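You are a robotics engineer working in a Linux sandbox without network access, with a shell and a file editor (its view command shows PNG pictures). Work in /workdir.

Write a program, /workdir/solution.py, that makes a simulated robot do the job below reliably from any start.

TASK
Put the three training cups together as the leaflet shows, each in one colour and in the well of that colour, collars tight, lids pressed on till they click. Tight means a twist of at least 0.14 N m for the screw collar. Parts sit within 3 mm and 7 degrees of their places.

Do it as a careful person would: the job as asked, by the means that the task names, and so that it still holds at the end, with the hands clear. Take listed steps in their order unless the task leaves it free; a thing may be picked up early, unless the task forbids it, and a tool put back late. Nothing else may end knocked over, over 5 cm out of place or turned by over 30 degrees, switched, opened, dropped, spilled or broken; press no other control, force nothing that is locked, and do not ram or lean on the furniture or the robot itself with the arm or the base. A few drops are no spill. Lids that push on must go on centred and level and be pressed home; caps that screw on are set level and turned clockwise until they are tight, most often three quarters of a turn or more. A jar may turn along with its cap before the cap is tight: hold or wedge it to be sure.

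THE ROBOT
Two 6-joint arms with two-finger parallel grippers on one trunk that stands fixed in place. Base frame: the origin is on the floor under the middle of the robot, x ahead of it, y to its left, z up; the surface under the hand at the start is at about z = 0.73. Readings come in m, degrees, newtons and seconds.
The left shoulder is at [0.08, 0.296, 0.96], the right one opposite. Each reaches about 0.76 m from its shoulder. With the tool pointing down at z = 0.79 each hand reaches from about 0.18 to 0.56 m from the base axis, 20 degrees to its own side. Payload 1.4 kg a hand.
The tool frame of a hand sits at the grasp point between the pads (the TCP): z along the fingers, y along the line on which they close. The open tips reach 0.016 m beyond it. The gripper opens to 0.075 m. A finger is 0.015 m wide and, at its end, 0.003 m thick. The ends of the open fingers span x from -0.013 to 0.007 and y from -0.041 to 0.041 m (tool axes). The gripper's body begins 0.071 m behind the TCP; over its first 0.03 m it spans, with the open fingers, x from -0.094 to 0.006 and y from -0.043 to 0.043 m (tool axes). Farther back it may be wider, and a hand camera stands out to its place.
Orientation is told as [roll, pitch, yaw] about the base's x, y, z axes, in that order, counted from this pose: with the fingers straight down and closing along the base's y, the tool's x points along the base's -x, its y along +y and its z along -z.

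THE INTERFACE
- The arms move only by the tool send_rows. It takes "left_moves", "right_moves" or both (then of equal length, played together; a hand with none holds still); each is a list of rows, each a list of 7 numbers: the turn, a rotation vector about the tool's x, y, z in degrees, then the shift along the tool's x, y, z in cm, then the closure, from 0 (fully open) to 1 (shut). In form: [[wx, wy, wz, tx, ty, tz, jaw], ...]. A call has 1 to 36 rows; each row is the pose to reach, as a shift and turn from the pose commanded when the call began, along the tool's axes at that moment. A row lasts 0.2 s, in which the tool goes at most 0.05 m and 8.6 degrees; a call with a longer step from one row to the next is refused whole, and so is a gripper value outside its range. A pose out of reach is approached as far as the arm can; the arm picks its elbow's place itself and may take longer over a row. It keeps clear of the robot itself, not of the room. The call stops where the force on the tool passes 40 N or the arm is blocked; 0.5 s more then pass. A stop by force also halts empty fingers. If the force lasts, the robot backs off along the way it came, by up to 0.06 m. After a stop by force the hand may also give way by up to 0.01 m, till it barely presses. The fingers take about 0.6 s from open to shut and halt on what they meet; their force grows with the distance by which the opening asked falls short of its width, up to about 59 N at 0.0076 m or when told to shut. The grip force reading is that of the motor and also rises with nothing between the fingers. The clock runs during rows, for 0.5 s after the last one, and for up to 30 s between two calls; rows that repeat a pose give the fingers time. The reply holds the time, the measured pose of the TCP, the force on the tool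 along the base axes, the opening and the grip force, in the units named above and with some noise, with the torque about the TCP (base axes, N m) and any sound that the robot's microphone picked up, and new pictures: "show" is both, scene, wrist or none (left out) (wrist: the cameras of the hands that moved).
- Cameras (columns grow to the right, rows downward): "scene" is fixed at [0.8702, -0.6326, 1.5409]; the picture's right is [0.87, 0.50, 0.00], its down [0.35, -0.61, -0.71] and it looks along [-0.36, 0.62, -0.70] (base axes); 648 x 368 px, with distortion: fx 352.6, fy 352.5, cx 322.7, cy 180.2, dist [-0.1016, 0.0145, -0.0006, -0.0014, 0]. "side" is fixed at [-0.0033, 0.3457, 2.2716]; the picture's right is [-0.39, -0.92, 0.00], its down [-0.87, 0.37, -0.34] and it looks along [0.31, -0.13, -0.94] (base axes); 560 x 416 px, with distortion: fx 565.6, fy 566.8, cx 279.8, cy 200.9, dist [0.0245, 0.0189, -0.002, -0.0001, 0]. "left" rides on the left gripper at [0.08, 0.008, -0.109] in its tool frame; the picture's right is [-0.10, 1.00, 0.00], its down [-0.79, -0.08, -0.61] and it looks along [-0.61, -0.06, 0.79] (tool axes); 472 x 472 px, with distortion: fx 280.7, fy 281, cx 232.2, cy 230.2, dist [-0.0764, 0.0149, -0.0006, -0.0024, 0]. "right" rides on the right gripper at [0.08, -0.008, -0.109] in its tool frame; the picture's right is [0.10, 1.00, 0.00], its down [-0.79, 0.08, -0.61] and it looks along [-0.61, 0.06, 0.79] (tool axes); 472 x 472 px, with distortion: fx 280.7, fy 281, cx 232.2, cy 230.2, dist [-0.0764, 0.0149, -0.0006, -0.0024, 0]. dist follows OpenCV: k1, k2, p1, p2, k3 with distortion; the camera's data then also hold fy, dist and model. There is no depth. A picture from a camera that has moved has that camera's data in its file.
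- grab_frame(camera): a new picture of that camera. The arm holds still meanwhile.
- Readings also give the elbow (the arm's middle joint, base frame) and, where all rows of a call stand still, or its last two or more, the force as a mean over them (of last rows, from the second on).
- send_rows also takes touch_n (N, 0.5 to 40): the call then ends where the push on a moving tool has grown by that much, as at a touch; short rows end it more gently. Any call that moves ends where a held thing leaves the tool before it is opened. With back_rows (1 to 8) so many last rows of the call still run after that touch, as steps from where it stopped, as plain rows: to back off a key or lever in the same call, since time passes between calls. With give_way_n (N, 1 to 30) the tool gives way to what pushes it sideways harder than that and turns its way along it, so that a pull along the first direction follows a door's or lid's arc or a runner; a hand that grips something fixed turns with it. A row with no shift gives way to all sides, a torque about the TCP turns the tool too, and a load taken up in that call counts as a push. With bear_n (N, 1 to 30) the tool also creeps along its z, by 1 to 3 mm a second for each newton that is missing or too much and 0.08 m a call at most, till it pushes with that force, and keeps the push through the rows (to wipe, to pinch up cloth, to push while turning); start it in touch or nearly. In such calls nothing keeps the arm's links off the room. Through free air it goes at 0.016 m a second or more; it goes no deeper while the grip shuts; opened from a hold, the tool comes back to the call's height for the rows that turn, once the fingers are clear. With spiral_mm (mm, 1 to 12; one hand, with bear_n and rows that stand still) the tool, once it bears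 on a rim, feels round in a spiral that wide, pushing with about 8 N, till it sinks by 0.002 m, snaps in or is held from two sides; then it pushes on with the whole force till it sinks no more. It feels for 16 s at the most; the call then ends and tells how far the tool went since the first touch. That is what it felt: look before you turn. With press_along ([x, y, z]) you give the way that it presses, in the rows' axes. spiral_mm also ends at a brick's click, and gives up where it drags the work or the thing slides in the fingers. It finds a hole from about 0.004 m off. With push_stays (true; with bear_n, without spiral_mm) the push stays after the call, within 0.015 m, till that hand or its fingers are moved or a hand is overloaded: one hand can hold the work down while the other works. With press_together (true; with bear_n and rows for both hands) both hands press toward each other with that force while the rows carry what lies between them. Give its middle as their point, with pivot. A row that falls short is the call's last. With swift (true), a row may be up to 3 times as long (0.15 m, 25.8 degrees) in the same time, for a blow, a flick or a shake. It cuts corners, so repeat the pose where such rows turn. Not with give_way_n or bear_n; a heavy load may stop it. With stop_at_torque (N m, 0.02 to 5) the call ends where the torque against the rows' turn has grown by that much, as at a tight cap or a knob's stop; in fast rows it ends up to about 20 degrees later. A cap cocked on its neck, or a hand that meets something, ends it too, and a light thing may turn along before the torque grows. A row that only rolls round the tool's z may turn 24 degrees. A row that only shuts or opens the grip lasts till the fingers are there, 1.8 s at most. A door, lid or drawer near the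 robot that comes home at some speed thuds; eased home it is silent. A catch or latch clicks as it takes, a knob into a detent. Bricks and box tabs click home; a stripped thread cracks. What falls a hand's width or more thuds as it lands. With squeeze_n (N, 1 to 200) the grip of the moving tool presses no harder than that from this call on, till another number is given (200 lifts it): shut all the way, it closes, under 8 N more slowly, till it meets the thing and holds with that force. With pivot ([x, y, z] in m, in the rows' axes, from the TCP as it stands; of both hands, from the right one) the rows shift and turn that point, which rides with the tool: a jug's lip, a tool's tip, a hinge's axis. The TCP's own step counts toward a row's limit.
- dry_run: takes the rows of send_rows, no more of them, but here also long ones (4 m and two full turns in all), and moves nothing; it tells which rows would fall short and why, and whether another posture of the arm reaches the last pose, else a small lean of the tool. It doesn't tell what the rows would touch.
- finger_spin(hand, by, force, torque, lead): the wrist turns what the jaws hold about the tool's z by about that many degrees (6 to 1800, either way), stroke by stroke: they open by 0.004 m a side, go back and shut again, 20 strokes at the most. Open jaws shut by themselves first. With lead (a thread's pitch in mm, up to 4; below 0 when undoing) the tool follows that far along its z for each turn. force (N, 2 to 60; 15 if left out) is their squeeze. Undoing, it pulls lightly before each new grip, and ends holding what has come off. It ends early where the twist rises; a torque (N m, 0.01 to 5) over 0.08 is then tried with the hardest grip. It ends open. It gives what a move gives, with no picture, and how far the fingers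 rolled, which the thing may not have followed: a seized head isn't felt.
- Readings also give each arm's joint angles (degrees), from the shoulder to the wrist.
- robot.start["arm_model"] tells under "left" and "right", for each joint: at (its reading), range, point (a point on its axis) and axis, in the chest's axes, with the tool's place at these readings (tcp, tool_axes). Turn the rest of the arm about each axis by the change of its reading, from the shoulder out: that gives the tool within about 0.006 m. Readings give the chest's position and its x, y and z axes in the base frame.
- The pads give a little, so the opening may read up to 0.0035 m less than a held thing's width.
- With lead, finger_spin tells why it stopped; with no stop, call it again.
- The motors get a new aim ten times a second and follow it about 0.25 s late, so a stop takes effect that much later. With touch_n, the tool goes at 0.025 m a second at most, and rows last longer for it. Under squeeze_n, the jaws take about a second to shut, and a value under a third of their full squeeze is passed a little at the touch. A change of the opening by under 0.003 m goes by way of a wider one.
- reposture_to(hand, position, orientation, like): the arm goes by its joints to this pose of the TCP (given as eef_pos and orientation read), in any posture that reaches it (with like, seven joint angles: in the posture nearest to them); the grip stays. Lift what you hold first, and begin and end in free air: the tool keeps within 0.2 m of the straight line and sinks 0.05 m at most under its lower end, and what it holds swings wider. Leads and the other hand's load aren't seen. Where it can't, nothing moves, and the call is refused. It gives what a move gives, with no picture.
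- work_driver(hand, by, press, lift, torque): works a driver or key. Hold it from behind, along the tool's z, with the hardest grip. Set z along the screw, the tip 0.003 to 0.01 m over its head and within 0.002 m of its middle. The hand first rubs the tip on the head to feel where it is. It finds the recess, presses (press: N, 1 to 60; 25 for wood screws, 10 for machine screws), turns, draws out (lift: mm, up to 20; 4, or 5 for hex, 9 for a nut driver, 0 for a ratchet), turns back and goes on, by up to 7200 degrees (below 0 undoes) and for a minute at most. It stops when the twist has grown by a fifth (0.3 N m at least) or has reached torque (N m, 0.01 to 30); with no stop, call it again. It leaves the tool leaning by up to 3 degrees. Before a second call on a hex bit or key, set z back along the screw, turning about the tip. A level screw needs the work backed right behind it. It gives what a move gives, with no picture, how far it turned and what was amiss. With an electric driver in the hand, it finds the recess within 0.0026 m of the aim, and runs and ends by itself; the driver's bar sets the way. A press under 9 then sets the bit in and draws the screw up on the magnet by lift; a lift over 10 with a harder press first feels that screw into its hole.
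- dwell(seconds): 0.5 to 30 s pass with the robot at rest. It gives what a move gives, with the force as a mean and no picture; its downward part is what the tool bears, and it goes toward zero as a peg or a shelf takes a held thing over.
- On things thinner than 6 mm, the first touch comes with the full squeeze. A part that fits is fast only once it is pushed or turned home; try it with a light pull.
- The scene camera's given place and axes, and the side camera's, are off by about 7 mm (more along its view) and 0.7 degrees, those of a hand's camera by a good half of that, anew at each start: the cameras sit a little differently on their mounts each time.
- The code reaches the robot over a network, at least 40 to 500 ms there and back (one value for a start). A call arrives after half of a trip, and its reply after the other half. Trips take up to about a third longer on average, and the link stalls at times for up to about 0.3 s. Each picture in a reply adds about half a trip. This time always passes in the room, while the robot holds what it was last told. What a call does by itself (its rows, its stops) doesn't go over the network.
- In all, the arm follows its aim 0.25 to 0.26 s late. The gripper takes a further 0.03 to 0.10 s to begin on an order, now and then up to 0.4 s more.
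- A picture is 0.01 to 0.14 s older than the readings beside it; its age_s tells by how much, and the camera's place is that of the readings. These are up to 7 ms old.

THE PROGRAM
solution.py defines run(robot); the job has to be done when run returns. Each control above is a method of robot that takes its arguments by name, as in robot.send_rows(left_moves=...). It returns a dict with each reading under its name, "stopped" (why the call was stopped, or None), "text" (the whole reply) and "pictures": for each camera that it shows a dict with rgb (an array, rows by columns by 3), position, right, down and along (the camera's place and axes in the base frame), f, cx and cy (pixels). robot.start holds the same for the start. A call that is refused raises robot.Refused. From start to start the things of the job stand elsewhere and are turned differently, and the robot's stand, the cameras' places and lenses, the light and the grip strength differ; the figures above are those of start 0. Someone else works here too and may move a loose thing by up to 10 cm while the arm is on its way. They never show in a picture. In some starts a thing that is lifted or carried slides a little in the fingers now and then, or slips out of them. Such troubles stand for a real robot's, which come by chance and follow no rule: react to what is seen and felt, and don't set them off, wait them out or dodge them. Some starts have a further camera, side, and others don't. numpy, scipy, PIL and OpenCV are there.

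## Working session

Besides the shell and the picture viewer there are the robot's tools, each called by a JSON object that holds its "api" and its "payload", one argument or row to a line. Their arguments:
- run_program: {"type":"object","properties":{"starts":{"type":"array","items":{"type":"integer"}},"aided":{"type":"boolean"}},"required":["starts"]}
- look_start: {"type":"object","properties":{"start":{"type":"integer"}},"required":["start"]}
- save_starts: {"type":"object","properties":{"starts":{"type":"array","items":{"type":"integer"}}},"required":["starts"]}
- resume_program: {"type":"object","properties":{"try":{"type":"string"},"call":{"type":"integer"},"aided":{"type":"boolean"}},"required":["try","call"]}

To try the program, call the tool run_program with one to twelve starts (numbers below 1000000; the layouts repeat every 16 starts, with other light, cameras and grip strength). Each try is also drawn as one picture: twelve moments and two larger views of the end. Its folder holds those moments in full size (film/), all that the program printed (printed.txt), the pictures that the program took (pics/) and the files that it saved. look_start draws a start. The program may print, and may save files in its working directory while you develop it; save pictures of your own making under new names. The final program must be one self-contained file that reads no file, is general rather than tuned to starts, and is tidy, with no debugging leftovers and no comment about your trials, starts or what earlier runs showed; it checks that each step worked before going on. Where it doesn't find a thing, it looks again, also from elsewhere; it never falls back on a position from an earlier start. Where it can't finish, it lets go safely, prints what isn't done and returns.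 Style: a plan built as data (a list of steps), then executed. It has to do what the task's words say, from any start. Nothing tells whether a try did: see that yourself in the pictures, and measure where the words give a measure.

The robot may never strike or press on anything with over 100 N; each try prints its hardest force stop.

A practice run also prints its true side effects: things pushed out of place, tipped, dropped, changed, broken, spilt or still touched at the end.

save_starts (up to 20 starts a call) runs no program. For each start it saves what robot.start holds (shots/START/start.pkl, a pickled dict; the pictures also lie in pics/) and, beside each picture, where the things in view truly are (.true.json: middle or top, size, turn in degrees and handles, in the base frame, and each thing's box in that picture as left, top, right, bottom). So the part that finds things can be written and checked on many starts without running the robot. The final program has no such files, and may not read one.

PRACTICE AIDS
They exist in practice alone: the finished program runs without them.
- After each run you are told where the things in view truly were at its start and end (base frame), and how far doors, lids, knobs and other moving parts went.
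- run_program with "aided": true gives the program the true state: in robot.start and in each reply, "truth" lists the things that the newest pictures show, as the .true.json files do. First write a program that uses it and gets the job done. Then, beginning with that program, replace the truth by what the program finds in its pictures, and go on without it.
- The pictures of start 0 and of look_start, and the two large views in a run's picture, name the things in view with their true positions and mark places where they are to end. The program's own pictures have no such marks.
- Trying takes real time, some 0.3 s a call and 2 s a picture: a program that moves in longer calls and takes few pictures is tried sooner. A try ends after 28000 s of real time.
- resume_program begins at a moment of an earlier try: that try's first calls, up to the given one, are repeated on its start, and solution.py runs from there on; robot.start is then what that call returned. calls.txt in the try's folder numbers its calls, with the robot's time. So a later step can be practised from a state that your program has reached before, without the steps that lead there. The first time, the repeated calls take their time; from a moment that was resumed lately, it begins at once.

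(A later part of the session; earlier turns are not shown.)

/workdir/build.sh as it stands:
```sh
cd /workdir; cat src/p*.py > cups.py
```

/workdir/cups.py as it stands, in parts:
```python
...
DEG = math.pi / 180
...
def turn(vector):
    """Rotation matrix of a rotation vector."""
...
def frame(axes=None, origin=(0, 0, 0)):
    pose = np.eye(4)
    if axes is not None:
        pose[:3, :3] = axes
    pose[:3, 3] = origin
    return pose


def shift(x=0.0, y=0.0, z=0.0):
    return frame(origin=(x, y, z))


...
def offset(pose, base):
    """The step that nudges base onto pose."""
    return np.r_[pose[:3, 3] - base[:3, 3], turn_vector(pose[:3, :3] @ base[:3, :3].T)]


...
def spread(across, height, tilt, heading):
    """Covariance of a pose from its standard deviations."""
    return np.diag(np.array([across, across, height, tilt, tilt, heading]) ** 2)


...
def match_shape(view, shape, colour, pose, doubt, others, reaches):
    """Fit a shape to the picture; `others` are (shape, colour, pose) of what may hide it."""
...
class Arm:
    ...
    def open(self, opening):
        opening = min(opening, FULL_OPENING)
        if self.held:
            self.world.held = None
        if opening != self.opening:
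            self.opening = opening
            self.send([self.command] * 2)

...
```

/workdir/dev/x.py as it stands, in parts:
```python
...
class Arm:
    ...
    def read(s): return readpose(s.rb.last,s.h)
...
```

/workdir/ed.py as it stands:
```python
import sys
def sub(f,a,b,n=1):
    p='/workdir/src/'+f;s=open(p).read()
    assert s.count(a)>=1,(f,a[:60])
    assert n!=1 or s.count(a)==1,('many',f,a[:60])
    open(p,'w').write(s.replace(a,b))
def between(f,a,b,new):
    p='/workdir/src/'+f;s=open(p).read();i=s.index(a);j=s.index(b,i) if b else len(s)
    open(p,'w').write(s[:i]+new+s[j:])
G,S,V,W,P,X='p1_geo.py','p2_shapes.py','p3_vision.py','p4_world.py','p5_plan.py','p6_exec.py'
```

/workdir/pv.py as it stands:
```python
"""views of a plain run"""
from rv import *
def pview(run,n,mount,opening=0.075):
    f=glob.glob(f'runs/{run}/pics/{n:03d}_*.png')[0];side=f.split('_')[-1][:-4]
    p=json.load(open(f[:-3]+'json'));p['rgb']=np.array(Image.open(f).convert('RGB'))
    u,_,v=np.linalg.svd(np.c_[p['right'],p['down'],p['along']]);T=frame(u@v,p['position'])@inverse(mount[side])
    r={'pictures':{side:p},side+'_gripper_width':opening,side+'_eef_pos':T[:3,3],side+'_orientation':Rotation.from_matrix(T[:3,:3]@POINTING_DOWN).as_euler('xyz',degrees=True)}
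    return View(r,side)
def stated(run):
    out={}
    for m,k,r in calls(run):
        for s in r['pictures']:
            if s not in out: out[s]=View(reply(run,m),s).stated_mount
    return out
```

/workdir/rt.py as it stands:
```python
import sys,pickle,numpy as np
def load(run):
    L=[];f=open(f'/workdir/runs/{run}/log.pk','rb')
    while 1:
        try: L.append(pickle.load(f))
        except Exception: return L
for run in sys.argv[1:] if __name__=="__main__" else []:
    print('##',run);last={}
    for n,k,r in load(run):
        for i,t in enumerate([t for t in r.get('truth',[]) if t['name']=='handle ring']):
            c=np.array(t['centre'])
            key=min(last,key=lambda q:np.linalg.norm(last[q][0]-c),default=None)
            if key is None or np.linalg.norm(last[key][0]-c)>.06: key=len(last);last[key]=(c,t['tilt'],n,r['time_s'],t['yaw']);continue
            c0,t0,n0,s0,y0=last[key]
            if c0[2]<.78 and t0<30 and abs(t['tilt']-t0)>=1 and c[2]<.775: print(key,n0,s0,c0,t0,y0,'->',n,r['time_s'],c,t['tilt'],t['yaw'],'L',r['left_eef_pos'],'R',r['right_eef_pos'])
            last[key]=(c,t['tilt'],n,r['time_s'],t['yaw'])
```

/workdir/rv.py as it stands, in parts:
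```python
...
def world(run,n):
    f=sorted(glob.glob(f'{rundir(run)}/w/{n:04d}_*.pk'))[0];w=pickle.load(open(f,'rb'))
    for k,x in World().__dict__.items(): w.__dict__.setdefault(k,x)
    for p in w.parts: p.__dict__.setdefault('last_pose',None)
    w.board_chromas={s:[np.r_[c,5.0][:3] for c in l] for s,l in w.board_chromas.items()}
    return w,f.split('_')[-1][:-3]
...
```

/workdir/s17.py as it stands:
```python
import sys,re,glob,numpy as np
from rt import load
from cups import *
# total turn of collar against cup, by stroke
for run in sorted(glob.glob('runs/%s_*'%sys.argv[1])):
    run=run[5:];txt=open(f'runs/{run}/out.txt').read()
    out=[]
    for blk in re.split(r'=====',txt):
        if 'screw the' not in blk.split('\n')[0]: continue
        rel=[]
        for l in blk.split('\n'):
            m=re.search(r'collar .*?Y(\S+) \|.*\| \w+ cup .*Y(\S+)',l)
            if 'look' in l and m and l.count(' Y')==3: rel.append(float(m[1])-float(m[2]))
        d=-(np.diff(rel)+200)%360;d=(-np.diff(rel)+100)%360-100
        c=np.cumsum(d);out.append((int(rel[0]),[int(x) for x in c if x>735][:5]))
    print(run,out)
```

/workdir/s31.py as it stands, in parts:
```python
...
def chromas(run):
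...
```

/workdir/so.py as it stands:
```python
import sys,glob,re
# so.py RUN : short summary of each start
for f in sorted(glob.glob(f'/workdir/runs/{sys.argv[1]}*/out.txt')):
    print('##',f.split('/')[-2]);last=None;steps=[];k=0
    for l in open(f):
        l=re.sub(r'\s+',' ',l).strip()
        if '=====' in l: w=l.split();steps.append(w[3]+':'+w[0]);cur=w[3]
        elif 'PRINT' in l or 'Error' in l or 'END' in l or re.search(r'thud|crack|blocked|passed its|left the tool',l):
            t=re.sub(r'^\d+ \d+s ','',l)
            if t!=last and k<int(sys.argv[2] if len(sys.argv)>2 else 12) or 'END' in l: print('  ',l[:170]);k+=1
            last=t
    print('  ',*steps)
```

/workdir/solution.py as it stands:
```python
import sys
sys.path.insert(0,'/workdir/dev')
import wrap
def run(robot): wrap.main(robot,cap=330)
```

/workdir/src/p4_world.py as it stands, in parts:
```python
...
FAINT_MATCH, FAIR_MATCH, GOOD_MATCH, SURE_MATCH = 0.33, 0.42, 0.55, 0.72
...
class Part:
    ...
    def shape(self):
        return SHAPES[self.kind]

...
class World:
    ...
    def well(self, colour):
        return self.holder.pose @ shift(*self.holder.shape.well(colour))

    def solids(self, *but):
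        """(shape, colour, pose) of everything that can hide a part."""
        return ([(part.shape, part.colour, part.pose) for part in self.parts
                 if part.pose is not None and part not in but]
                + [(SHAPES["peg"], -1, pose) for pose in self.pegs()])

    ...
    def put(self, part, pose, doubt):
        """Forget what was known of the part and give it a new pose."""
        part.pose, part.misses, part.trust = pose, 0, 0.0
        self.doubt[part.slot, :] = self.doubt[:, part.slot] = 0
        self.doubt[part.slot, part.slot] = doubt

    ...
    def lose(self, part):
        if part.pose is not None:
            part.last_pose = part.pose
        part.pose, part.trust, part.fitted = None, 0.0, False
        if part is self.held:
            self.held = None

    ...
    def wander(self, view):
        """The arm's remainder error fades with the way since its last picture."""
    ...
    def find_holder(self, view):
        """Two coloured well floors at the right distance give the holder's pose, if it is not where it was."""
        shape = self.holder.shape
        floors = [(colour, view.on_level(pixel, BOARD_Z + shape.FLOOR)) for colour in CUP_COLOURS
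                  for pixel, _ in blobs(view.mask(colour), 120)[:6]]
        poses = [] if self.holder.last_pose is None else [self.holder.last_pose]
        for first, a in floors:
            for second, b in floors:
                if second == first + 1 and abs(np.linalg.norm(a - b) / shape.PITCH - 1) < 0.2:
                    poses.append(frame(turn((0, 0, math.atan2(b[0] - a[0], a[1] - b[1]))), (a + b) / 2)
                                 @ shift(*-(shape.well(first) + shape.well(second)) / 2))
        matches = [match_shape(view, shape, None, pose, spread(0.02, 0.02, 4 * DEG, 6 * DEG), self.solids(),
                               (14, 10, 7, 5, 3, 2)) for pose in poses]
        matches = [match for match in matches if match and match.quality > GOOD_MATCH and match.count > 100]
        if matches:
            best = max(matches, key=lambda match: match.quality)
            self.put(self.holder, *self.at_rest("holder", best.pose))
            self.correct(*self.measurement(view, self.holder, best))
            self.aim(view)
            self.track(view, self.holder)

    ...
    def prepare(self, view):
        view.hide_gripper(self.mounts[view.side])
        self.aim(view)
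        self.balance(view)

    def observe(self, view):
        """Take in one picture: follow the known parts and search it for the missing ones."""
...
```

```bash
cd /workdir; sed -n 318,455p src/p6_exec.py
```

```text
    def goals(self, kind, colour):
        """(pose, cost) of the ways to set a part on; a ring may have to be turned in a second go."""
        seat = self.world.well(colour) @ shift(z=SEATS[kind].height) @ spin(math.pi / 2)
        if kind != "ring":
            return [(seat, 0)]
        return [(seat @ spin(angle * DEG), abs(angle) / 30 if abs(angle) < 20 else 4)
                for angle in sorted(range(-90, 90, 15), key=abs)]

    # ------------------------------------------------------------ moving parts

    def pick(self, part, side, grasp):
        """Take the part, unless a close look shows it elsewhere; if it does not show at all, study it first."""
        arm, planned = self.arm(side), part.pose @ grasp.pose
        arm.make_ready(grasp.opening)
        arm.travel(planned @ shift(z=-STANDOFF))
        arm.look()
        studied, part.studied = part.studied, False
        if not (part.seen or studied):
            return self.study(part)
        if part.pose is None or not alike(part.pose @ grasp.pose, planned, 8 * MM, 10 * DEG):
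            return
        hand = part.pose @ grasp.pose
        arm.creep(hand @ shift(z=-STANDOFF), hand)
        arm.settle(hand)
        arm.close(SEATS[part.kind].squeeze, grasp.width)
        slip = offset(inverse(arm.pose) @ hand, np.eye(4))
        square = frame(turn(math.asin(grasp.swivel[1]) * unit(cross((0, 1, 0), grasp.swivel))))
        grip = shift(slip[0], 0, slip[2]) @ at_pads(square) @ inverse(grasp.pose)
        self.world.take(part, Hold(side, grip, square[:3, :3] @ grasp.swivel, grasp.width, part.pose))
        arm.rise(clear_height(part))
        arm.look()

    def line_up(self, arm, place, tolerance):
        """Bring the held part to `place()` by sight."""
        part = arm.held
        for _ in range(3):
            arm.creep(place() @ inverse(self.world.grip))
            arm.look()
            miss = np.linalg.norm(offset(place(), part.pose)[:2])
            if part.seen and miss < tolerance:
                return
        if not part.seen or miss > tolerance + 4 * MM:
            raise Trouble(f"the {part} cannot be lined up with its seat")

    def insert(self, arm, base, target):
        """Lower the held part onto `target()`, its seat on the base."""
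        world, part = self.world, arm.held
        seat = SEATS[part.kind]

        def hand(place):
            return place @ inverse(world.grip)

        def above(height, ahead=0.0):
            return shift(x=ahead, z=height) @ target()

        def way(low_side, ahead=0.0):
            """The poses from just over the rim to well inside it."""
            return [nudge(above(max(seat.entry + height * MM, -MM), ahead),
                          np.r_[aside * MM * low_side, tilt * DEG * cross(UP, low_side)])
                    for height, aside, tilt in (seat.way if low_side.any() else LEVEL)]

        def sinks(*places):
            arm.creep(*map(hand, places), pace=2.5 * MM, free=False)
            return (arm.pose @ world.grip)[2, 3] - places[-1][2, 3] < 4 * MM

        def is_seated():
            arm.look()
            gap = offset(part.pose, target())
            return np.linalg.norm(gap[:2]) < 7 * MM and gap[2] < max(seat.entry / 2, 4.5 * MM)

        low_sides = self.low_sides(arm, base, lambda low_side: hand(way(low_side)[2]))
        arm.travel(hand(shift(z=seat.clear - seat.entry + 0.014) @ way(low_sides[0])[0]))
        arm.look()
        if seat.clear > seat.entry + 0.01:
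            self.line_up(arm, lambda: above(seat.clear + 7 * MM), 3 * MM)
        for ahead, low_side in zip((0, -2 * MM, 2 * MM, -3.5 * MM), low_sides * 4):
            self.line_up(arm, lambda: way(low_side, ahead)[0], 1.8 * MM)
            if sinks(*way(low_side, ahead)[1:]) and (seat.entry < 0.01 or sinks(above(-MM))) and is_seated():
                return
            arm.creep(hand(above(seat.entry + 9 * MM)))
            world.jostle([base], spread(0.7 * MM, 0, 0, 0))
        raise Trouble(f"the {part} would not go on")

    def low_sides(self, arm, base, hand):
        """The sides that the held part can be tipped to, the best first, given the `hand` pose for each.

        A stretched arm gives way outward when it presses down, so a shallow fit is hooked on the near side.
        """
        way, planner = SEATS[arm.held.kind].way, Planner(self.world, arm.held, base)
        near = unit((shoulder(arm.side) - base.middle) * (1, 1, 0))
        options = [(np.array([0, sign, 0]), 3) for sign in (1, -1) if way is not LEVEL]
        options += [(near, 0)] * (way is INTO_NECK)
        costs = [cost + planner.hold_cost(arm.side, hand(side)[None], arm.width, 0.01)[0] for side, cost in options]
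        return [options[i][0] for i in np.argsort(costs) if np.isfinite(costs[i])] or [np.zeros(3)]

    def let_go(self, arm):
        arm.open(arm.width + LET_GO + 2 * MM)
        arm.back_off()

    def put_down(self, arm, place):
        """Put the held part on the table, to take it again with another grasp."""
        part = arm.held
        arm.travel(shift(z=LIFT) @ place @ inverse(self.world.grip))
        arm.look()
        arm.creep(shift(z=-MM) @ place @ inverse(self.world.grip), free=False)
        pose = arm.pose @ self.world.grip
        self.let_go(arm)
        self.world.put(part, *self.world.at_rest(part.kind, pose))
        part.rest_tilts.append(round(tilt_of(place) / DEG))
        arm.look()

    def set_on(self, arm, colour, place):
        """Set the held part on its seat and look whether it sits."""
        part = arm.held
        turned = spin(heading_of(place) - heading_of(self.seat(part.kind, colour)))

        def target():
            return self.seat(part.kind, colour) @ turned

        self.insert(arm, self.base(part.kind, colour), target)
        self.let_go(arm)
        self.disturb(colour)
        self.world.attach(part, self.base(part.kind, colour), target(), spread(1.5 * MM, 1.5 * MM, 2 * DEG, 5 * DEG))
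        arm.look()

    def deliver(self, arm, colour, rest):
        """Bring the held part to the rest that was planned, or else to its seat if the grasp allows that."""
        part, place = arm.held, None
        planner = Planner(self.world, part)
        if rest is not None:
            place = planner.placing([(rest, 0)], arm.width + LET_GO, LIFT)
        elif colour is not None:
            place = planner.placing(self.goals(part.kind, colour), arm.width + LET_GO, clear_height(part))
        if place is None:
            self.put_aside(arm)
        elif rest is None:
            self.set_on(arm, colour, place)
        else:
```

```bash
cd /workdir; export OMP_NUM_THREADS=1; cat > s35.py <<'E'
from pv import *
from s31 import chromas
M=stated('032_start70');ch=chromas('032_start70')
w,h=world('032_start70',194);w.board_chromas={s:list(c) for s,c in ch.items()}
import copy
for n,op in ((219,.041),(228,.041),(230,.041),(234,.014),(237,.014),(239,.014),(244,.03),(264,.03),(276,.014),(278,.014)):
    w.observe(pview('031_start70',n,M,op));print(n,w.holder.seen and (round(w.holder.seen.quality,2),w.holder.seen.count),w.holder.misses)
for n in (289,291,295,320,324,329):
    w2=copy.deepcopy(w);P=w2.holder.pose;w2.lose(w2.holder)
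    v=pview('031_start70',n,M,.014 if n!=329 else .075)
    w2.wander(v);w2.prepare(v)
    for d,r in ((spread(0.02, 0.02, 4 * DEG, 6 * DEG),(14,10,7,5,3,2)),(spread(0.004, 0.003, DEG, 2 * DEG),(6,4,3,2))):
        m=match_shape(v,w2.holder.shape,None,P,d,w2.solids(),r)
        print(n,m and (round(m.quality,2),m.count,np.round(offset(m.pose,P)[:3]*1000,1)))
E
timeout 500 python s35.py
```

```text
219 (np.float64(0.75), np.float64(59.09999999999997)) 0
228 (np.float64(0.77), np.float64(49.59999999999999)) 0
230 (np.float64(0.74), np.float64(49.899999999999984)) 0
234 (np.float64(0.82), np.float64(33.799999999999976)) 0
237 (np.float64(0.79), np.float64(52.699999999999974)) 0
239 (np.float64(0.77), np.float64(63.89999999999999)) 0
244 (np.float64(0.8), np.float64(70.99999999999997)) 0
264 (np.float64(0.92), np.float64(30.999999999999996)) 0
276 (np.float64(0.89), np.float64(38.19999999999999)) 0
278 (np.float64(0.87), np.float64(38.99999999999999)) 0
289 (np.float64(0.84), np.float64(66.1), array([-1.4, -0.5,  0.2]))
289 (np.float64(0.84), np.float64(66.1), array([-0.8, -0.3,  0.7]))
291 (np.float64(0.77), np.float64(31.199999999999996), array([1.2, 0.7, 0.3]))
291 (np.float64(0.77), np.float64(31.199999999999996), array([0.9, 0.6, 0.4]))
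295 (np.float64(0.8), np.float64(78.39999999999998), array([-1.6, -5.1,  3.1]))
295 (np.float64(0.81), np.float64(77.19999999999999), array([-0.2, -2.8,  1.5]))
320 (np.float64(0.81), np.float64(42.49999999999998), array([-0.8,  0.5, -0.2]))
320 (np.float64(0.81), np.float64(42.49999999999998), array([-0.8,  0.5, -0.2]))
324 (np.float64(0.67), np.float64(62.199999999999996), array([-0.8,  0.4,  0.1]))
324 (np.float64(0.67), np.float64(62.199999999999996), array([-0.8,  0.4,  0.1]))
329 (np.float64(0.75), np.float64(56.400000000000006), array([ 0.7,  2. , -0.4]))
329 (np.float64(0.75), np.float64(56.400000000000006), array([ 0.8,  1.9, -0.5]))
```

```bash
cd /workdir; export OMP_NUM_THREADS=1; python - <<'E'
from ed import *
between(W,'        poses = [] if self.holder.last_pose is None else [self.holder.last_pose]','        if matches:\n            best = max(matches, key=lambda match: match.quality)\n            self.put(self.holder','''        guesses = [] if self.holder.last_pose is None else [(self.holder.last_pose, SURE_MATCH, 40)]
        for first, a in floors:
            for second, b in floors:
                if second == first + 1 and abs(np.linalg.norm(a - b) / shape.PITCH - 1) < 0.2:
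                    guesses.append((frame(turn((0, 0, math.atan2(b[0] - a[0], a[1] - b[1]))), (a + b) / 2)
                                    @ shift(*-(shape.well(first) + shape.well(second)) / 2), GOOD_MATCH, 100))
        matches = []
        for pose, quality, count in guesses:
            match = match_shape(view, shape, None, pose, spread(0.02, 0.02, 4 * DEG, 6 * DEG), self.solids(),
                                (14, 10, 7, 5, 3, 2))
            if match and match.quality > quality and match.count > count:
                matches.append(match)
''')
E
sed -n '/def find_holder/,/def silhouettes/p' src/p4_world.py; sh build.sh; timeout 550 python s34.py
```

```text
    def find_holder(self, view):
        """Two coloured well floors at the right distance give the holder's pose, if it is not where it was."""
        shape = self.holder.shape
        floors = [(colour, view.on_level(pixel, BOARD_Z + shape.FLOOR)) for colour in CUP_COLOURS
                  for pixel, _ in blobs(view.mask(colour), 120)[:6]]
        guesses = [] if self.holder.last_pose is None else [(self.holder.last_pose, SURE_MATCH, 40)]
        for first, a in floors:
            for second, b in floors:
                if second == first + 1 and abs(np.linalg.norm(a - b) / shape.PITCH - 1) < 0.2:
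                    guesses.append((frame(turn((0, 0, math.atan2(b[0] - a[0], a[1] - b[1]))), (a + b) / 2)
                                    @ shift(*-(shape.well(first) + shape.well(second)) / 2), GOOD_MATCH, 100))
        matches = []
        for pose, quality, count in guesses:
            match = match_shape(view, shape, None, pose, spread(0.02, 0.02, 4 * DEG, 6 * DEG), self.solids(),
                                (14, 10, 7, 5, 3, 2))
            if match and match.quality > quality and match.count > count:
                matches.append(match)
        if matches:
            best = max(matches, key=lambda match: match.quality)
            self.put(self.holder, *self.at_rest("holder", best.pose))
            self.correct(*self.measurement(view, self.holder, best))
            self.aim(view)
            self.track(view, self.holder)

    def silhouettes(self, view, solids):
0 169 yellow ring LOST
0 171 yellow ring [ 341.  -200.5  756.2] t64.6 0.82 m0
0 173 yellow ring [ 341.3 -199.6  754.5] t64.4 0.79 m0
1 169 yellow ring [ 341.2 -200.6  755.8] t64.5 0.8 m0
1 171 yellow ring [ 341.  -200.5  756.3] t64.6 0.82 m0
1 173 yellow ring [ 341.3 -199.6  754.5] t64.4 0.79 m0
219 pink cup [ 451.2 -159.8  748.1] t0.5 None m1 | pink ring [ 452.4 -159.7  828.3] t0.1 0.75 m0
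228 pink cup [ 451.2 -159.9  748.2] t0.5 None m1 | pink ring [ 452.4 -159.9  828.3] t0.1 0.57 m0
230 pink cup [ 450.9 -160.5  748.2] t0.5 None m1 | pink ring [ 452.2 -160.5  828.4] t0.2 0.83 m0
234 pink cup [ 450.9 -160.6  748.2] t0.5 None m1 | pink ring [ 452.2 -160.6  828.4] t0.2 None m0
237 pink cup [ 451.6 -160.8  748.2] t0.5 0.77 m0 | pink ring [ 452.6 -160.7  828.3] t0.2 0.85 m0
239 pink cup [ 451.7 -160.7  748.2] t0.5 0.78 m0 | pink ring [ 452.6 -160.7  828.3] t0.3 0.83 m0
244 pink cup [ 451.4 -160.7  748.2] t0.6 0.74 m0 | pink ring [ 452.7 -160.8  828.2] t0.3 0.78 m0
264 pink cup [ 451.1 -160.2  748.2] t0.5 0.92 m0 | pink ring [ 452.5 -160.7  828.2] t0.3 None m0
276 pink cup [ 451.2 -160.6  748.2] t0.5 0.7 m0 | pink ring [ 452.5 -160.8  828.2] t0.3 0.82 m0
278 pink cup [ 451.2 -160.8  748.2] t0.5 0.57 m0 | pink ring [ 452.6 -160.9  828.2] t0.3 0.8 m0
289 3 pink cup LOST pink ring [ 450.1 -159.6  828.4] t0.7 0.77 m0
291 3 pink cup [ 448.2 -161.6  749.1] t0.7 0.79 m0 pink ring [ 451.1 -160.   828.2] t4.8 0.72 m0
295 3 pink cup [ 447.8 -164.8  746.9] t4.0 0.81 m0 pink ring [ 448.3 -162.8  831.2] t4.2 0.73 m0
320 3 pink cup LOST pink ring LOST
324 3 pink cup LOST pink ring LOST
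329 3 pink cup [ 454.9 -165.   751.2] t11.7 0.69 m0 pink ring LOST
289 1 holder [451.9 -66.5 741. ] t0.0 0.84 m0
291 1 holder LOST
295 1 holder [451.9 -66.4 741. ] t0.0 0.79 m0
320 1 holder [451.8 -66.7 740.9] t0.0 0.8 m0
324 1 holder LOST
329 1 holder [452.3 -64.9 741. ] t0.0 0.7 m0
```

```bash
cd /workdir; awk 'length>120{print FILENAME": "FNR}' cups.py; python -m pyflakes cups.py 2>&1 | head; python - <<'E'
import ast,re
src=open('/workdir/cups.py').read()
t=ast.parse(src)
names=set()
for n in ast.walk(t):
    if isinstance(n,(ast.FunctionDef,ast.ClassDef)): names.add(n.name)
for n in t.body:
    if isinstance(n,ast.Assign):
        for x in ast.walk(n.targets[0]):
            if isinstance(x,ast.Name): names.add(x.id)
for n in sorted(names):
    if len(re.findall(r'\b'+n+r'\b',src))<2: print('unused',n)
E
cat sol.sh; cat dev/wrap.py | head -80; sh sol.sh ""
```

```text
python3.13: No module named pyflakes
unused __str__
# usage: sol.sh "args of main"
cd /workdir; sh build.sh; cat > solution.py <<EOF
import sys
sys.path.insert(0,'/workdir/dev')
import wrap
def run(robot): wrap.main(robot,$1)
EOF
python3 -c "import cups"
"""dev wrapper: traces cups.py, saves snapshots for resume"""
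import sys,os,time,pickle,re,traceback,builtins,json
os.environ['OMP_NUM_THREADS']=os.environ['OPENBLAS_NUM_THREADS']='1'
sys.path.insert(0,'/workdir')
import numpy as np,cv2
cv2.setNumThreads(1)
import cups as C
from cups import *
KIND={'training cup':'cup','handle ring':'ring','drinking spout':'spout','screw collar':'collar','cup lid':'lid','cup holder':'holder'}
MID={'cup':.049,'ring':-.0245,'spout':.019,'collar':.0125,'lid':.0175,'holder':.0135}
def mid(p): return p.pose[:3,3]+p.pose[:3,2]*MID[p.kind]
def f1(a,k=1000): return '['+' '.join('%.1f'%(v*k) for v in a)+']'
CAP=1150
class Cap(BaseException): pass
class Rob:
    def __init__(s,r,n=0): s.r=r;s.start=r.start;s.Refused=r.Refused;s.n=n;s.last=r.start;s.log=open('log.pk','wb')
    def send_rows(s,**k):
        if s.n>CAP: raise Cap()
        r=s.r.send_rows(**k);s.n+=1;s.last=r
        q={a:b for a,b in r.items() if a!='pictures'};q['pictures']={c:{a:b for a,b in p.items() if a!='rgb'} for c,p in r.get('pictures',{}).items()}
        pickle.dump((s.n,k,q),s.log);s.log.flush()
        ex=[l for l in r['text'].split('\n') if not re.match(r'(left_|right_|chest|time_s|taken|stops so far|truth|head pan|(left|right) joints allow)',l)]
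        if ex: say('   !!',*ex)
        return r
    def reposture_to(s,**k):
        try: r=s.r.reposture_to(**k)
        except s.Refused as e: s.n+=1;say('   !! regain refused',e);raise
        s.n+=1;s.last=dict(r,truth=s.last.get('truth',[]));say('    regain',r['stopped']);return r
F=None;R=None;T0=time.time()
def say(*a): builtins.print(R.n,'%.0fs'%R.last['time_s'],*a,file=F,flush=True)
def truth_of(p):
    c=[t for t in R.last.get('truth',[]) if KIND.get(t['name'])==p.kind]
    if not c or p.pose is None: return None
    t=min(c,key=lambda t:np.linalg.norm(mid(p)-t['centre']))
    return t if np.linalg.norm(mid(p)-t['centre'])<.03 else None
def show(p):
    if p.pose is None: return f'{p} LOST'
    t=truth_of(p)
    return f"{p} {f1(p.pose[:3,3])} t{tilt_of(p.pose)/DEG:.1f} h{heading_of(p.pose)/DEG:.0f} "+('q%.2f/%d'%(p.seen.quality,p.seen.count) if p.seen else 'UNSEEN')+(f" err{f1(mid(p)-t['centre'])} T{t['tilt']} Y{t['yaw']}" if t else '')
FOCUS=[];EXTRA=[]
def patch(cls,name,pre=None,post=None):
    f=getattr(cls,name)
    def g(*a,**k):
        if pre: pre(*a,**k)
        r=f(*a,**k)
        if post: post(r,*a,**k)
        return r
    setattr(cls,name,g)
def desc(side,M):
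    q,d=joints(side,M);return f'{side[0]} {f1(M[:3,3])} q{np.round(q[3:]/DEG).astype(int)} d{d:.3f} lean{math.acos(-M[2,2])/DEG:.0f}'
def focus(job):
    out=[]
    for k in EXTRA or FOCUS:
        p=k if isinstance(k,Part) else job.world.holder if k[0]=='holder' else job.chosen.get(k)
        if p: out.append(p)
    return out
def install(job):
    w=job.world;old={}
    def obs_pre(s,v):
        old.clear();old.update({p:p.pose is not None and p.middle for p in s.parts})
        if SAVE: pickle.dump(s,open('w/%04d_%s.pk'%(R.n,v.side),'wb'))
    def obs_post(r,s,v):
        ch=[('+' if old[p] is False else '-' if p.pose is None else '~')+str(p) for p in s.parts if (old[p] is False)!=(p.pose is None) or p.pose is not None and p is not s.held and np.linalg.norm(p.middle-old[p])>.012]
        say('  look',v.side[0],*ch,'|',' | '.join(show(p) for p in focus(job)),*(['grip',f1(offset(s.grip,s.hold.grip)[:3]),f1(offset(s.grip,s.hold.grip)[3:],1/DEG),'w%.1f'%(v.opening*1000)] if s.held else []))
    patch(World,'observe',obs_pre,obs_post)
    for nm in ('transfer','slanted'): patch(Planner,nm,None,lambda r,s,p,*a,nm=nm,**k:say(' NOPLAN',show(p)) if r is None else say(' plan',nm[0],show(p),desc(r.side,p.pose@r.grasp.pose),'b%.0f w%.0f c%.1f'%(math.acos(-r.grasp.pose[2,2])/DEG,r.grasp.width*1000,r.cost),'->',r.rest is not None and f1(r.rest[:3,3])))
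    patch(Planner,'placing',None,lambda r,s,*a:say(' placing',None if r is None else desc(w.hold.side,r@inverse(w.grip))))
    patch(Planner,'stroke',None,lambda r,s,*a:say(' stroke',r[0],f1(r[1:],1/DEG)))
    patch(Arm,'creep',None,lambda r,s,*p,**k:say('    creep',*k,f1(s.error(p[-1])[:3]),f1(s.error(p[-1])[3:],1/DEG),'F',s.reply[s.side+'_contact_force']))
    patch(Arm,'travel',None,lambda r,s,p:say('    travel',desc(s.side,p),f1(s.error(p)[:3])))
    patch(Arm,'close',None,lambda r,s,*a:say('    closed %.1f'%(s.width*1000)))
    patch(Job,'twist',None,lambda r,s,arm,h,a,b,f,**k:say('   twist %.2f %.2f F%d'%(a,b,f),k,bool(r)))
    patch(Job,'recover',lambda s:say('PRINT recover',repr(sys.exc_info()[1])[:0] if 0 else '',sys.exc_info()[1]) if EXTRA else 0)
    patch(Job,'let_go',lambda s,arm:say('    let go'))
    patch(Job,'advance',lambda s,p,c=None:(EXTRA.clear(),c is None and (EXTRA.append(p),say('PRINT moving away',p))));patch(Job,'put_aside',lambda s,*a:say('PRINT put aside',s.world.held))
SAVE=True
def main(robot,resume=None,stop=None,only=None,after=None,cap=1150):
    global F,R,FOCUS,CAP
    CAP=cap
    F=open('out.txt','w');R=Rob(robot);os.makedirs('w',exist_ok=True)
```

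{"api": "run_program", "payload": {
  "starts": [70,71,72,67,68,69],
  "aided": true
}}

```text
start 70: the program ran to its end; ended at 1951 s after 715 calls; force stops 0; side effects: none; picture: runs/034_start70/film.png
truly, at the start (base frame, m): training cup middle [0.347, 0.139, 0.779], turned -91.0 degrees; handle ring middle [0.363, -0.242, 0.759], turned 6.0 degrees; drinking spout middle [0.362, -0.028, 0.749], turned 1.0 degrees; training cup middle [0.549, 0.29, 0.79], turned -3.0 degrees; handle ring middle [0.653, 0.091, 0.764], turned -39.0 degrees; drinking spout middle [0.695, -0.151, 0.751], turned -147.0 degrees; training cup middle [0.526, 0.196, 0.79], turned -127.0 degrees; handle ring middle [0.6, -0.06, 0.771], turned -90.0 degrees; drinking spout middle [0.594, -0.509, 0.754], turned -76.0 degrees; screw collar middle [0.356, -0.431, 0.742], turned 110.0 degrees; cup lid middle [0.661, -0.261, 0.758], turned 115.0 degrees; screw collar middle [0.687, -0.393, 0.75], turned 134.0 degrees; cup lid middle [0.605, -0.344, 0.758], turned -88.0 degrees; screw collar middle [0.546, -0.248, 0.753], turned -177.0 degrees; cup lid middle [0.509, -0.515, 0.747], turned 150.0 degrees; cup holder middle [0.455, -0.06, 0.754], turned -90.0 degrees
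truly, at the end (base frame, m): training cup middle [0.456, 0.035, 0.797], turned -118.0 degrees; handle ring middle [0.455, 0.034, 0.802], turned 90.0 degrees; drinking spout middle [0.456, 0.034, 0.859], turned 21.0 degrees; training cup middle [0.454, -0.061, 0.797], turned -48.0 degrees; handle ring middle [0.455, -0.061, 0.802], turned 88.0 degrees; drinking spout middle [0.455, -0.061, 0.859], turned -138.0 degrees; training cup middle [0.454, -0.155, 0.797], turned -173.0 degrees; handle ring middle [0.453, -0.154, 0.802], turned -89.0 degrees; drinking spout middle [0.455, -0.155, 0.859], turned -13.0 degrees; screw collar middle [0.456, 0.035, 0.845], turned 139.0 degrees; cup lid middle [0.456, 0.035, 0.869], turned 155.0 degrees; screw collar middle [0.454, -0.061, 0.845], turned 122.0 degrees; cup lid middle [0.454, -0.061, 0.869], turned -58.0 degrees; screw collar middle [0.454, -0.155, 0.845], turned 167.0 degrees; cup lid middle [0.454, -0.155, 0.869], turned -121.0 degrees; checked tea towel middle [0.274, 0.53, 0.748]

start 71: the program ran to its end; ended at 1731 s after 659 calls; force stops 0; side effects: none; picture: runs/034_start71/film.png
truly, at the start (base frame, m): training cup middle [0.604, 0.308, 0.79], turned -16.0 degrees; handle ring middle [0.64, -0.108, 0.764], turned -90.0 degrees; drinking spout middle [0.346, -0.299, 0.749], turned -167.0 degrees; training cup middle [0.545, 0.226, 0.79], turned 86.0 degrees; handle ring middle [0.436, 0.287, 0.752], turned 64.0 degrees; drinking spout middle [0.358, -0.224, 0.749], turned -168.0 degrees; training cup middle [0.495, 0.465, 0.79], turned 74.0 degrees; handle ring middle [0.649, 0.071, 0.77], turned -168.0 degrees; drinking spout middle [0.527, -0.153, 0.76], turned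 -154.0 degrees; screw collar middle [0.355, -0.075, 0.742], turned -104.0 degrees; cup lid middle [0.607, -0.235, 0.758], turned -11.0 degrees; screw collar middle [0.502, -0.232, 0.753], turned -74.0 degrees; cup lid middle [0.696, -0.19, 0.753], turned 96.0 degrees; screw collar middle [0.456, -0.425, 0.742], turned 141.0 degrees; cup lid middle [0.696, -0.292, 0.753], turned 161.0 degrees; cup holder middle [0.455, 0.04, 0.754], turned -90.0 degrees
truly, at the end (base frame, m): training cup middle [0.454, 0.135, 0.797], turned -47.0 degrees; handle ring middle [0.454, 0.135, 0.802], turned -90.0 degrees; drinking spout middle [0.454, -0.055, 0.859], turned -142.0 degrees; training cup middle [0.454, 0.04, 0.797], turned 61.0 degrees; handle ring middle [0.453, 0.039, 0.802], turned -90.0 degrees; drinking spout middle [0.454, 0.04, 0.859], turned -145.0 degrees; training cup middle [0.454, -0.055, 0.797], turned -13.0 degrees; handle ring middle [0.455, -0.055, 0.802], turned 90.0 degrees; drinking spout middle [0.454, 0.135, 0.859], turned -129.0 degrees; screw collar middle [0.454, 0.135, 0.845], turned -174.0 degrees; cup lid middle [0.454, 0.135, 0.869], turned 24.0 degrees; screw collar middle [0.454, 0.04, 0.845], turned -81.0 degrees; cup lid middle [0.454, 0.04, 0.869], turned 130.0 degrees; screw collar middle [0.454, -0.055, 0.845], turned 179.0 degrees; cup lid middle [0.454, -0.055, 0.869], turned -172.0 degrees; checked tea towel middle [0.274, 0.631, 0.748]

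start 72: the program ran to its end; ended at 2283 s after 820 calls; force stops 0; side effects: none; picture: runs/034_start72/film.png
truly, at the start (base frame, m): training cup middle [0.328, 0.413, 0.756], turned -99.0 degrees; handle ring middle [0.6, -0.05, 0.771], turned -90.0 degrees; drinking spout middle [0.361, 0.04, 0.749], turned -98.0 degrees; training cup middle [0.509, 0.24, 0.79], turned -102.0 degrees; handle ring middle [0.656, 0.23, 0.77], turned 3.0 degrees; drinking spout middle [0.573, -0.33, 0.76], turned 49.0 degrees; training cup middle [0.556, 0.365, 0.79], turned -136.0 degrees; handle ring middle [0.6, 0.04, 0.771], turned -90.0 degrees; drinking spout middle [0.377, -0.325, 0.754], turned -100.0 degrees; screw collar middle [0.427, -0.412, 0.748], turned 106.0 degrees; cup lid middle [0.588, -0.409, 0.754], turned 84.0 degrees; screw collar middle [0.699, -0.271, 0.748], turned 93.0 degrees; cup lid middle [0.489, -0.155, 0.758], turned 169.0 degrees; screw collar middle [0.669, -0.155, 0.753], turned 126.0 degrees; cup lid middle [0.576, -0.192, 0.758], turned -65.0 degrees; cup holder middle [0.455, 0.04, 0.754], turned -90.0 degrees
truly, at the end (base frame, m): training cup middle [0.454, 0.135, 0.797], turned 179.0 degrees; handle ring middle [0.454, 0.134, 0.802], turned -91.0 degrees; drinking spout middle [0.454, 0.135, 0.859], turned -100.0 degrees; training cup middle [0.455, 0.04, 0.797], turned -125.0 degrees; handle ring middle [0.455, 0.04, 0.802], turned -91.0 degrees; drinking spout middle [0.455, -0.054, 0.859], turned 93.0 degrees; training cup middle [0.455, -0.054, 0.797], turned 167.0 degrees; handle ring middle [0.454, -0.053, 0.802], turned -91.0 degrees; drinking spout middle [0.456, 0.039, 0.859], turned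 -26.0 degrees; screw collar middle [0.454, 0.135, 0.845], turned -179.0 degrees; cup lid middle [0.454, 0.135, 0.869], turned -172.0 degrees; screw collar middle [0.455, 0.04, 0.845], turned 81.0 degrees; cup lid middle [0.455, 0.04, 0.869], turned 175.0 degrees; screw collar middle [0.455, -0.054, 0.845], turned 98.0 degrees; cup lid middle [0.455, -0.054, 0.869], turned -49.0 degrees; checked tea towel middle [0.274, 0.63, 0.748]

start 67: the program ran to its end; ended at 1790 s after 690 calls; force stops 0; side effects: none; picture: runs/034_start67/film.png
truly, at the start (base frame, m): training cup middle [0.319, 0.412, 0.756], turned -86.0 degrees; handle ring middle [0.6, -0.1, 0.771], turned -90.0 degrees; drinking spout middle [0.371, -0.313, 0.749], turned 56.0 degrees; training cup middle [0.336, 0.209, 0.756], turned 97.0 degrees; handle ring middle [0.612, 0.164, 0.77], turned -105.0 degrees; drinking spout middle [0.375, -0.105, 0.751], turned -171.0 degrees; training cup middle [0.58, 0.329, 0.79], turned 133.0 degrees; handle ring middle [0.6, -0.01, 0.771], turned -90.0 degrees; drinking spout middle [0.344, -0.227, 0.749], turned -63.0 degrees; screw collar middle [0.52, -0.206, 0.753], turned 57.0 degrees; cup lid middle [0.637, -0.4, 0.758], turned -147.0 degrees; screw collar middle [0.551, -0.382, 0.753], turned 91.0 degrees; cup lid middle [0.523, -0.476, 0.747], turned 43.0 degrees; screw collar middle [0.695, -0.195, 0.749], turned -173.0 degrees; cup lid middle [0.631, -0.305, 0.758], turned -142.0 degrees; cup holder middle [0.455, -0.01, 0.754], turned -90.0 degrees
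truly, at the end (base frame, m): training cup middle [0.454, 0.084, 0.797], turned -171.0 degrees; handle ring middle [0.454, 0.084, 0.802], turned -92.0 degrees; drinking spout middle [0.453, -0.105, 0.859], turned 97.0 degrees; training cup middle [0.455, -0.011, 0.797], turned -95.0 degrees; handle ring middle [0.455, -0.011, 0.802], turned -91.0 degrees; drinking spout middle [0.454, 0.084, 0.859], turned -163.0 degrees; training cup middle [0.454, -0.105, 0.797], turned 76.0 degrees; handle ring middle [0.454, -0.105, 0.802], turned -89.0 degrees; screw collar middle [0.454, 0.084, 0.845], turned 38.0 degrees; cup lid middle [0.454, 0.084, 0.869], turned -87.0 degrees; screw collar middle [0.455, -0.011, 0.845], turned 98.0 degrees; cup lid middle [0.455, -0.011, 0.869], turned 126.0 degrees; screw collar middle [0.454, -0.105, 0.845], turned 167.0 degrees; cup lid middle [0.454, -0.105, 0.869], turned -111.0 degrees; checked tea towel middle [0.274, 0.58, 0.748]; linen basket middle [0.365, 0.585, 0.76], turned -90.0 degrees

start 68: the program ran to its end; ended at 1779 s after 643 calls; force stops 0; side effects: none; picture: runs/034_start68/film.png
truly, at the start (base frame, m): training cup middle [0.598, 0.347, 0.79], turned -174.0 degrees; handle ring middle [0.6, -0.05, 0.771], turned -90.0 degrees; drinking spout middle [0.588, -0.404, 0.755], turned -9.0 degrees; training cup middle [0.509, 0.408, 0.79], turned -79.0 degrees; handle ring middle [0.59, 0.193, 0.77], turned -70.0 degrees; drinking spout middle [0.591, -0.289, 0.76], turned 77.0 degrees; training cup middle [0.34, 0.232, 0.779], turned 58.0 degrees; handle ring middle [0.677, 0.068, 0.748], turned -108.0 degrees; drinking spout middle [0.66, -0.364, 0.76], turned 160.0 degrees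; screw collar middle [0.503, -0.425, 0.742], turned 33.0 degrees; cup lid middle [0.365, -0.213, 0.747], turned 38.0 degrees; screw collar middle [0.53, -0.184, 0.753], turned -88.0 degrees; cup lid middle [0.474, -0.339, 0.758], turned -55.0 degrees; screw collar middle [0.348, -0.034, 0.742], turned 150.0 degrees; cup lid middle [0.653, -0.141, 0.758], turned 41.0 degrees; cup holder middle [0.455, 0.04, 0.754], turned -90.0 degrees
truly, at the end (base frame, m): training cup middle [0.454, 0.135, 0.797], turned 175.0 degrees; handle ring middle [0.455, 0.135, 0.802], turned -91.0 degrees; drinking spout middle [0.455, -0.056, 0.859], turned 57.0 degrees; training cup middle [0.454, 0.041, 0.797], turned -113.0 degrees; handle ring middle [0.454, 0.041, 0.802], turned 90.0 degrees; drinking spout middle [0.454, 0.135, 0.859], turned 124.0 degrees; training cup middle [0.455, -0.056, 0.797], turned 34.0 degrees; handle ring middle [0.455, -0.057, 0.802], turned -90.0 degrees; drinking spout middle [0.455, 0.041, 0.859], turned -141.0 degrees; screw collar middle [0.454, 0.135, 0.845], turned 97.0 degrees; cup lid middle [0.454, 0.135, 0.869], turned 84.0 degrees; screw collar middle [0.454, 0.041, 0.845], turned -84.0 degrees; cup lid middle [0.454, 0.041, 0.869], turned -2.0 degrees; screw collar middle [0.455, -0.056, 0.845], turned 113.0 degrees; cup lid middle [0.455, -0.056, 0.869], turned 61.0 degrees; checked tea towel middle [0.274, 0.63, 0.748]

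start 69: the program ran to its end; ended at 1675 s after 625 calls; force stops 0; side effects: none; picture: runs/034_start69/film.png
truly, at the start (base frame, m): training cup middle [0.329, 0.191, 0.756], turned 91.0 degrees; handle ring middle [0.484, -0.343, 0.77], turned 121.0 degrees; drinking spout middle [0.352, -0.027, 0.749], turned -104.0 degrees; training cup middle [0.594, 0.114, 0.79], turned 150.0 degrees; handle ring middle [0.6, 0.03, 0.771], turned -90.0 degrees; drinking spout middle [0.343, -0.429, 0.749], turned -4.0 degrees; training cup middle [0.519, 0.265, 0.79], turned -90.0 degrees; handle ring middle [0.6, -0.06, 0.771], turned -90.0 degrees; drinking spout middle [0.616, -0.341, 0.76], turned -52.0 degrees; screw collar middle [0.352, -0.325, 0.742], turned -99.0 degrees; cup lid middle [0.416, -0.506, 0.754], turned 6.0 degrees; screw collar middle [0.335, -0.156, 0.742], turned -170.0 degrees; cup lid middle [0.684, -0.264, 0.756], turned -123.0 degrees; screw collar middle [0.52, -0.524, 0.742], turned 66.0 degrees; cup lid middle [0.608, -0.521, 0.747], turned 177.0 degrees; cup holder middle [0.455, -0.06, 0.754], turned -90.0 degrees
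truly, at the end (base frame, m): training cup middle [0.455, 0.034, 0.797], turned -137.0 degrees; handle ring middle [0.454, 0.033, 0.802], turned 89.0 degrees; drinking spout middle [0.455, 0.033, 0.859], turned -93.0 degrees; training cup middle [0.455, -0.061, 0.797], turned 129.0 degrees; handle ring middle [0.454, -0.061, 0.802], turned -90.0 degrees; drinking spout middle [0.455, -0.157, 0.859], turned 28.0 degrees; training cup middle [0.455, -0.157, 0.797], turned -144.0 degrees; handle ring middle [0.455, -0.157, 0.802], turned -92.0 degrees; drinking spout middle [0.454, -0.061, 0.859], turned -8.0 degrees; screw collar middle [0.455, 0.034, 0.845], turned -88.0 degrees; cup lid middle [0.455, 0.034, 0.869], turned 109.0 degrees; screw collar middle [0.455, -0.061, 0.845], turned 170.0 degrees; cup lid middle [0.455, -0.061, 0.869], turned -96.0 degrees; screw collar middle [0.455, -0.157, 0.845], turned 102.0 degrees; cup lid middle [0.455, -0.156, 0.869], turned -117.0 degrees; checked tea towel middle [0.274, 0.53, 0.748]
```

```bash
cd /workdir; export OMP_NUM_THREADS=1; python so.py 034; python s17.py 034; for s in 70 71 72; do echo == $s; grep -c UNSEEN runs/034_start$s/out.txt; done
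```

```text
## 034_start67
   690 1790s END real 2235 cpu 168
   0:0 1:24 2:24 3:56 4:90 5:114 6:136 7:175 8:196 9:215 10:235 11:251 12:269 13:356 14:375 15:478 16:496 17:584 18:605 19:617 20:639 21:650 22:669 23:679 24:683 25:685 26:689
## 034_start68
   643 1779s END real 2148 cpu 182
   0:0 1:24 2:24 3:42 4:61 5:81 6:98 7:131 8:166 9:186 10:202 11:220 12:238 13:322 14:341 15:428 16:446 17:540 18:563 19:573 20:591 21:602 22:621 23:632 24:636 25:638 26:642
## 034_start69
   625 1675s END real 2050 cpu 148
   0:0 1:24 2:24 3:44 4:62 5:80 6:99 7:117 8:135 9:152 10:172 11:188 12:207 13:297 14:318 15:404 16:423 17:508 18:525 19:538 20:575 21:585 22:607 23:617 24:620 25:622 26:624
## 034_start70
   24 56s PRINT moving away yellow ring
   133 392s !! stopped in row 9 (left hand): the held thing left the tool; the commanded pose is now the measured one
   133 392s PRINT put the ring on the yellow cup: the yellow ring slipped out of the fingers
   223 654s PRINT put a spout on the teal cup: the left hand did not get the grip it meant to
   715 1951s END real 2377 cpu 188
   0:0 1:24 2:38 3:59 4:80 5:103 6:122 7:197 8:216 9:245 10:274 11:292 12:311 13:397 14:421 15:511 16:529 17:614 18:634 19:647 20:668 21:678 22:696 23:707 24:710 25:712 26:714
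## 034_start71
   24 56s PRINT moving away pink ring
   37 96s PRINT put aside pink ring
   659 1731s END real 2108 cpu 170
   0:0 1:24 2:43 3:63 4:82 5:103 6:123 7:142 8:163 9:180 10:196 11:212 12:232 13:316 14:340 15:425 16:451 17:537 18:555 19:565 20:605 21:616 22:638 23:648 24:652 25:654 26:658
## 034_start72
   181 544s !! heard: thud stopped in row 11 (right hand): the held thing left the tool; the commanded pose is now the measured one
   181 544s PRINT put the ring on the yellow cup: the yellow ring slipped out of the fingers
   209 642s PRINT put the ring on the yellow cup: the left arm did not get through: a pose was out of reach
   248 769s PRINT put aside yellow ring
   337 1026s PRINT put aside spout
   820 2282s END real 2717 cpu 298
   0:0 1:54 2:54 3:91 4:109 5:127 6:157 7:218 6:239 8:296 9:315 10:364 11:385 12:405 13:492 14:516 15:603 16:626 17:713 18:733 19:748 20:769 21:780 22:799 23:809 24:813 25:815 26:819
034_start67 [(253, [763, 764, 764, 765]), (238, [764, 766, 766, 765, 766]), (-223, [763, 766, 766, 766, 767])]
034_start68 [(-33, [764, 765, 765, 765]), (73, [763, 764, 764, 764]), (125, [764, 766, 766, 766, 766])]
034_start69 [(95, [765, 766, 766, 766]), (-274, [761, 765, 765, 765, 765]), (291, [764, 765, 765, 765, 765])]
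034_start70 [(-58, [764, 766, 766, 765]), (215, [764, 765, 765, 765, 765]), (25, [764, 766, 766, 766, 765])]
034_start71 [(-83, [763, 765, 765, 764]), (-96, [764, 765, 765, 766]), (-123, [765, 765, 765, 765, 765])]
034_start72 [(47, [764, 765, 765, 765]), (250, [764, 765, 765, 765]), (-24, [765, 766, 766, 766, 765])]
== 70
109
== 71
102
== 72
118
```

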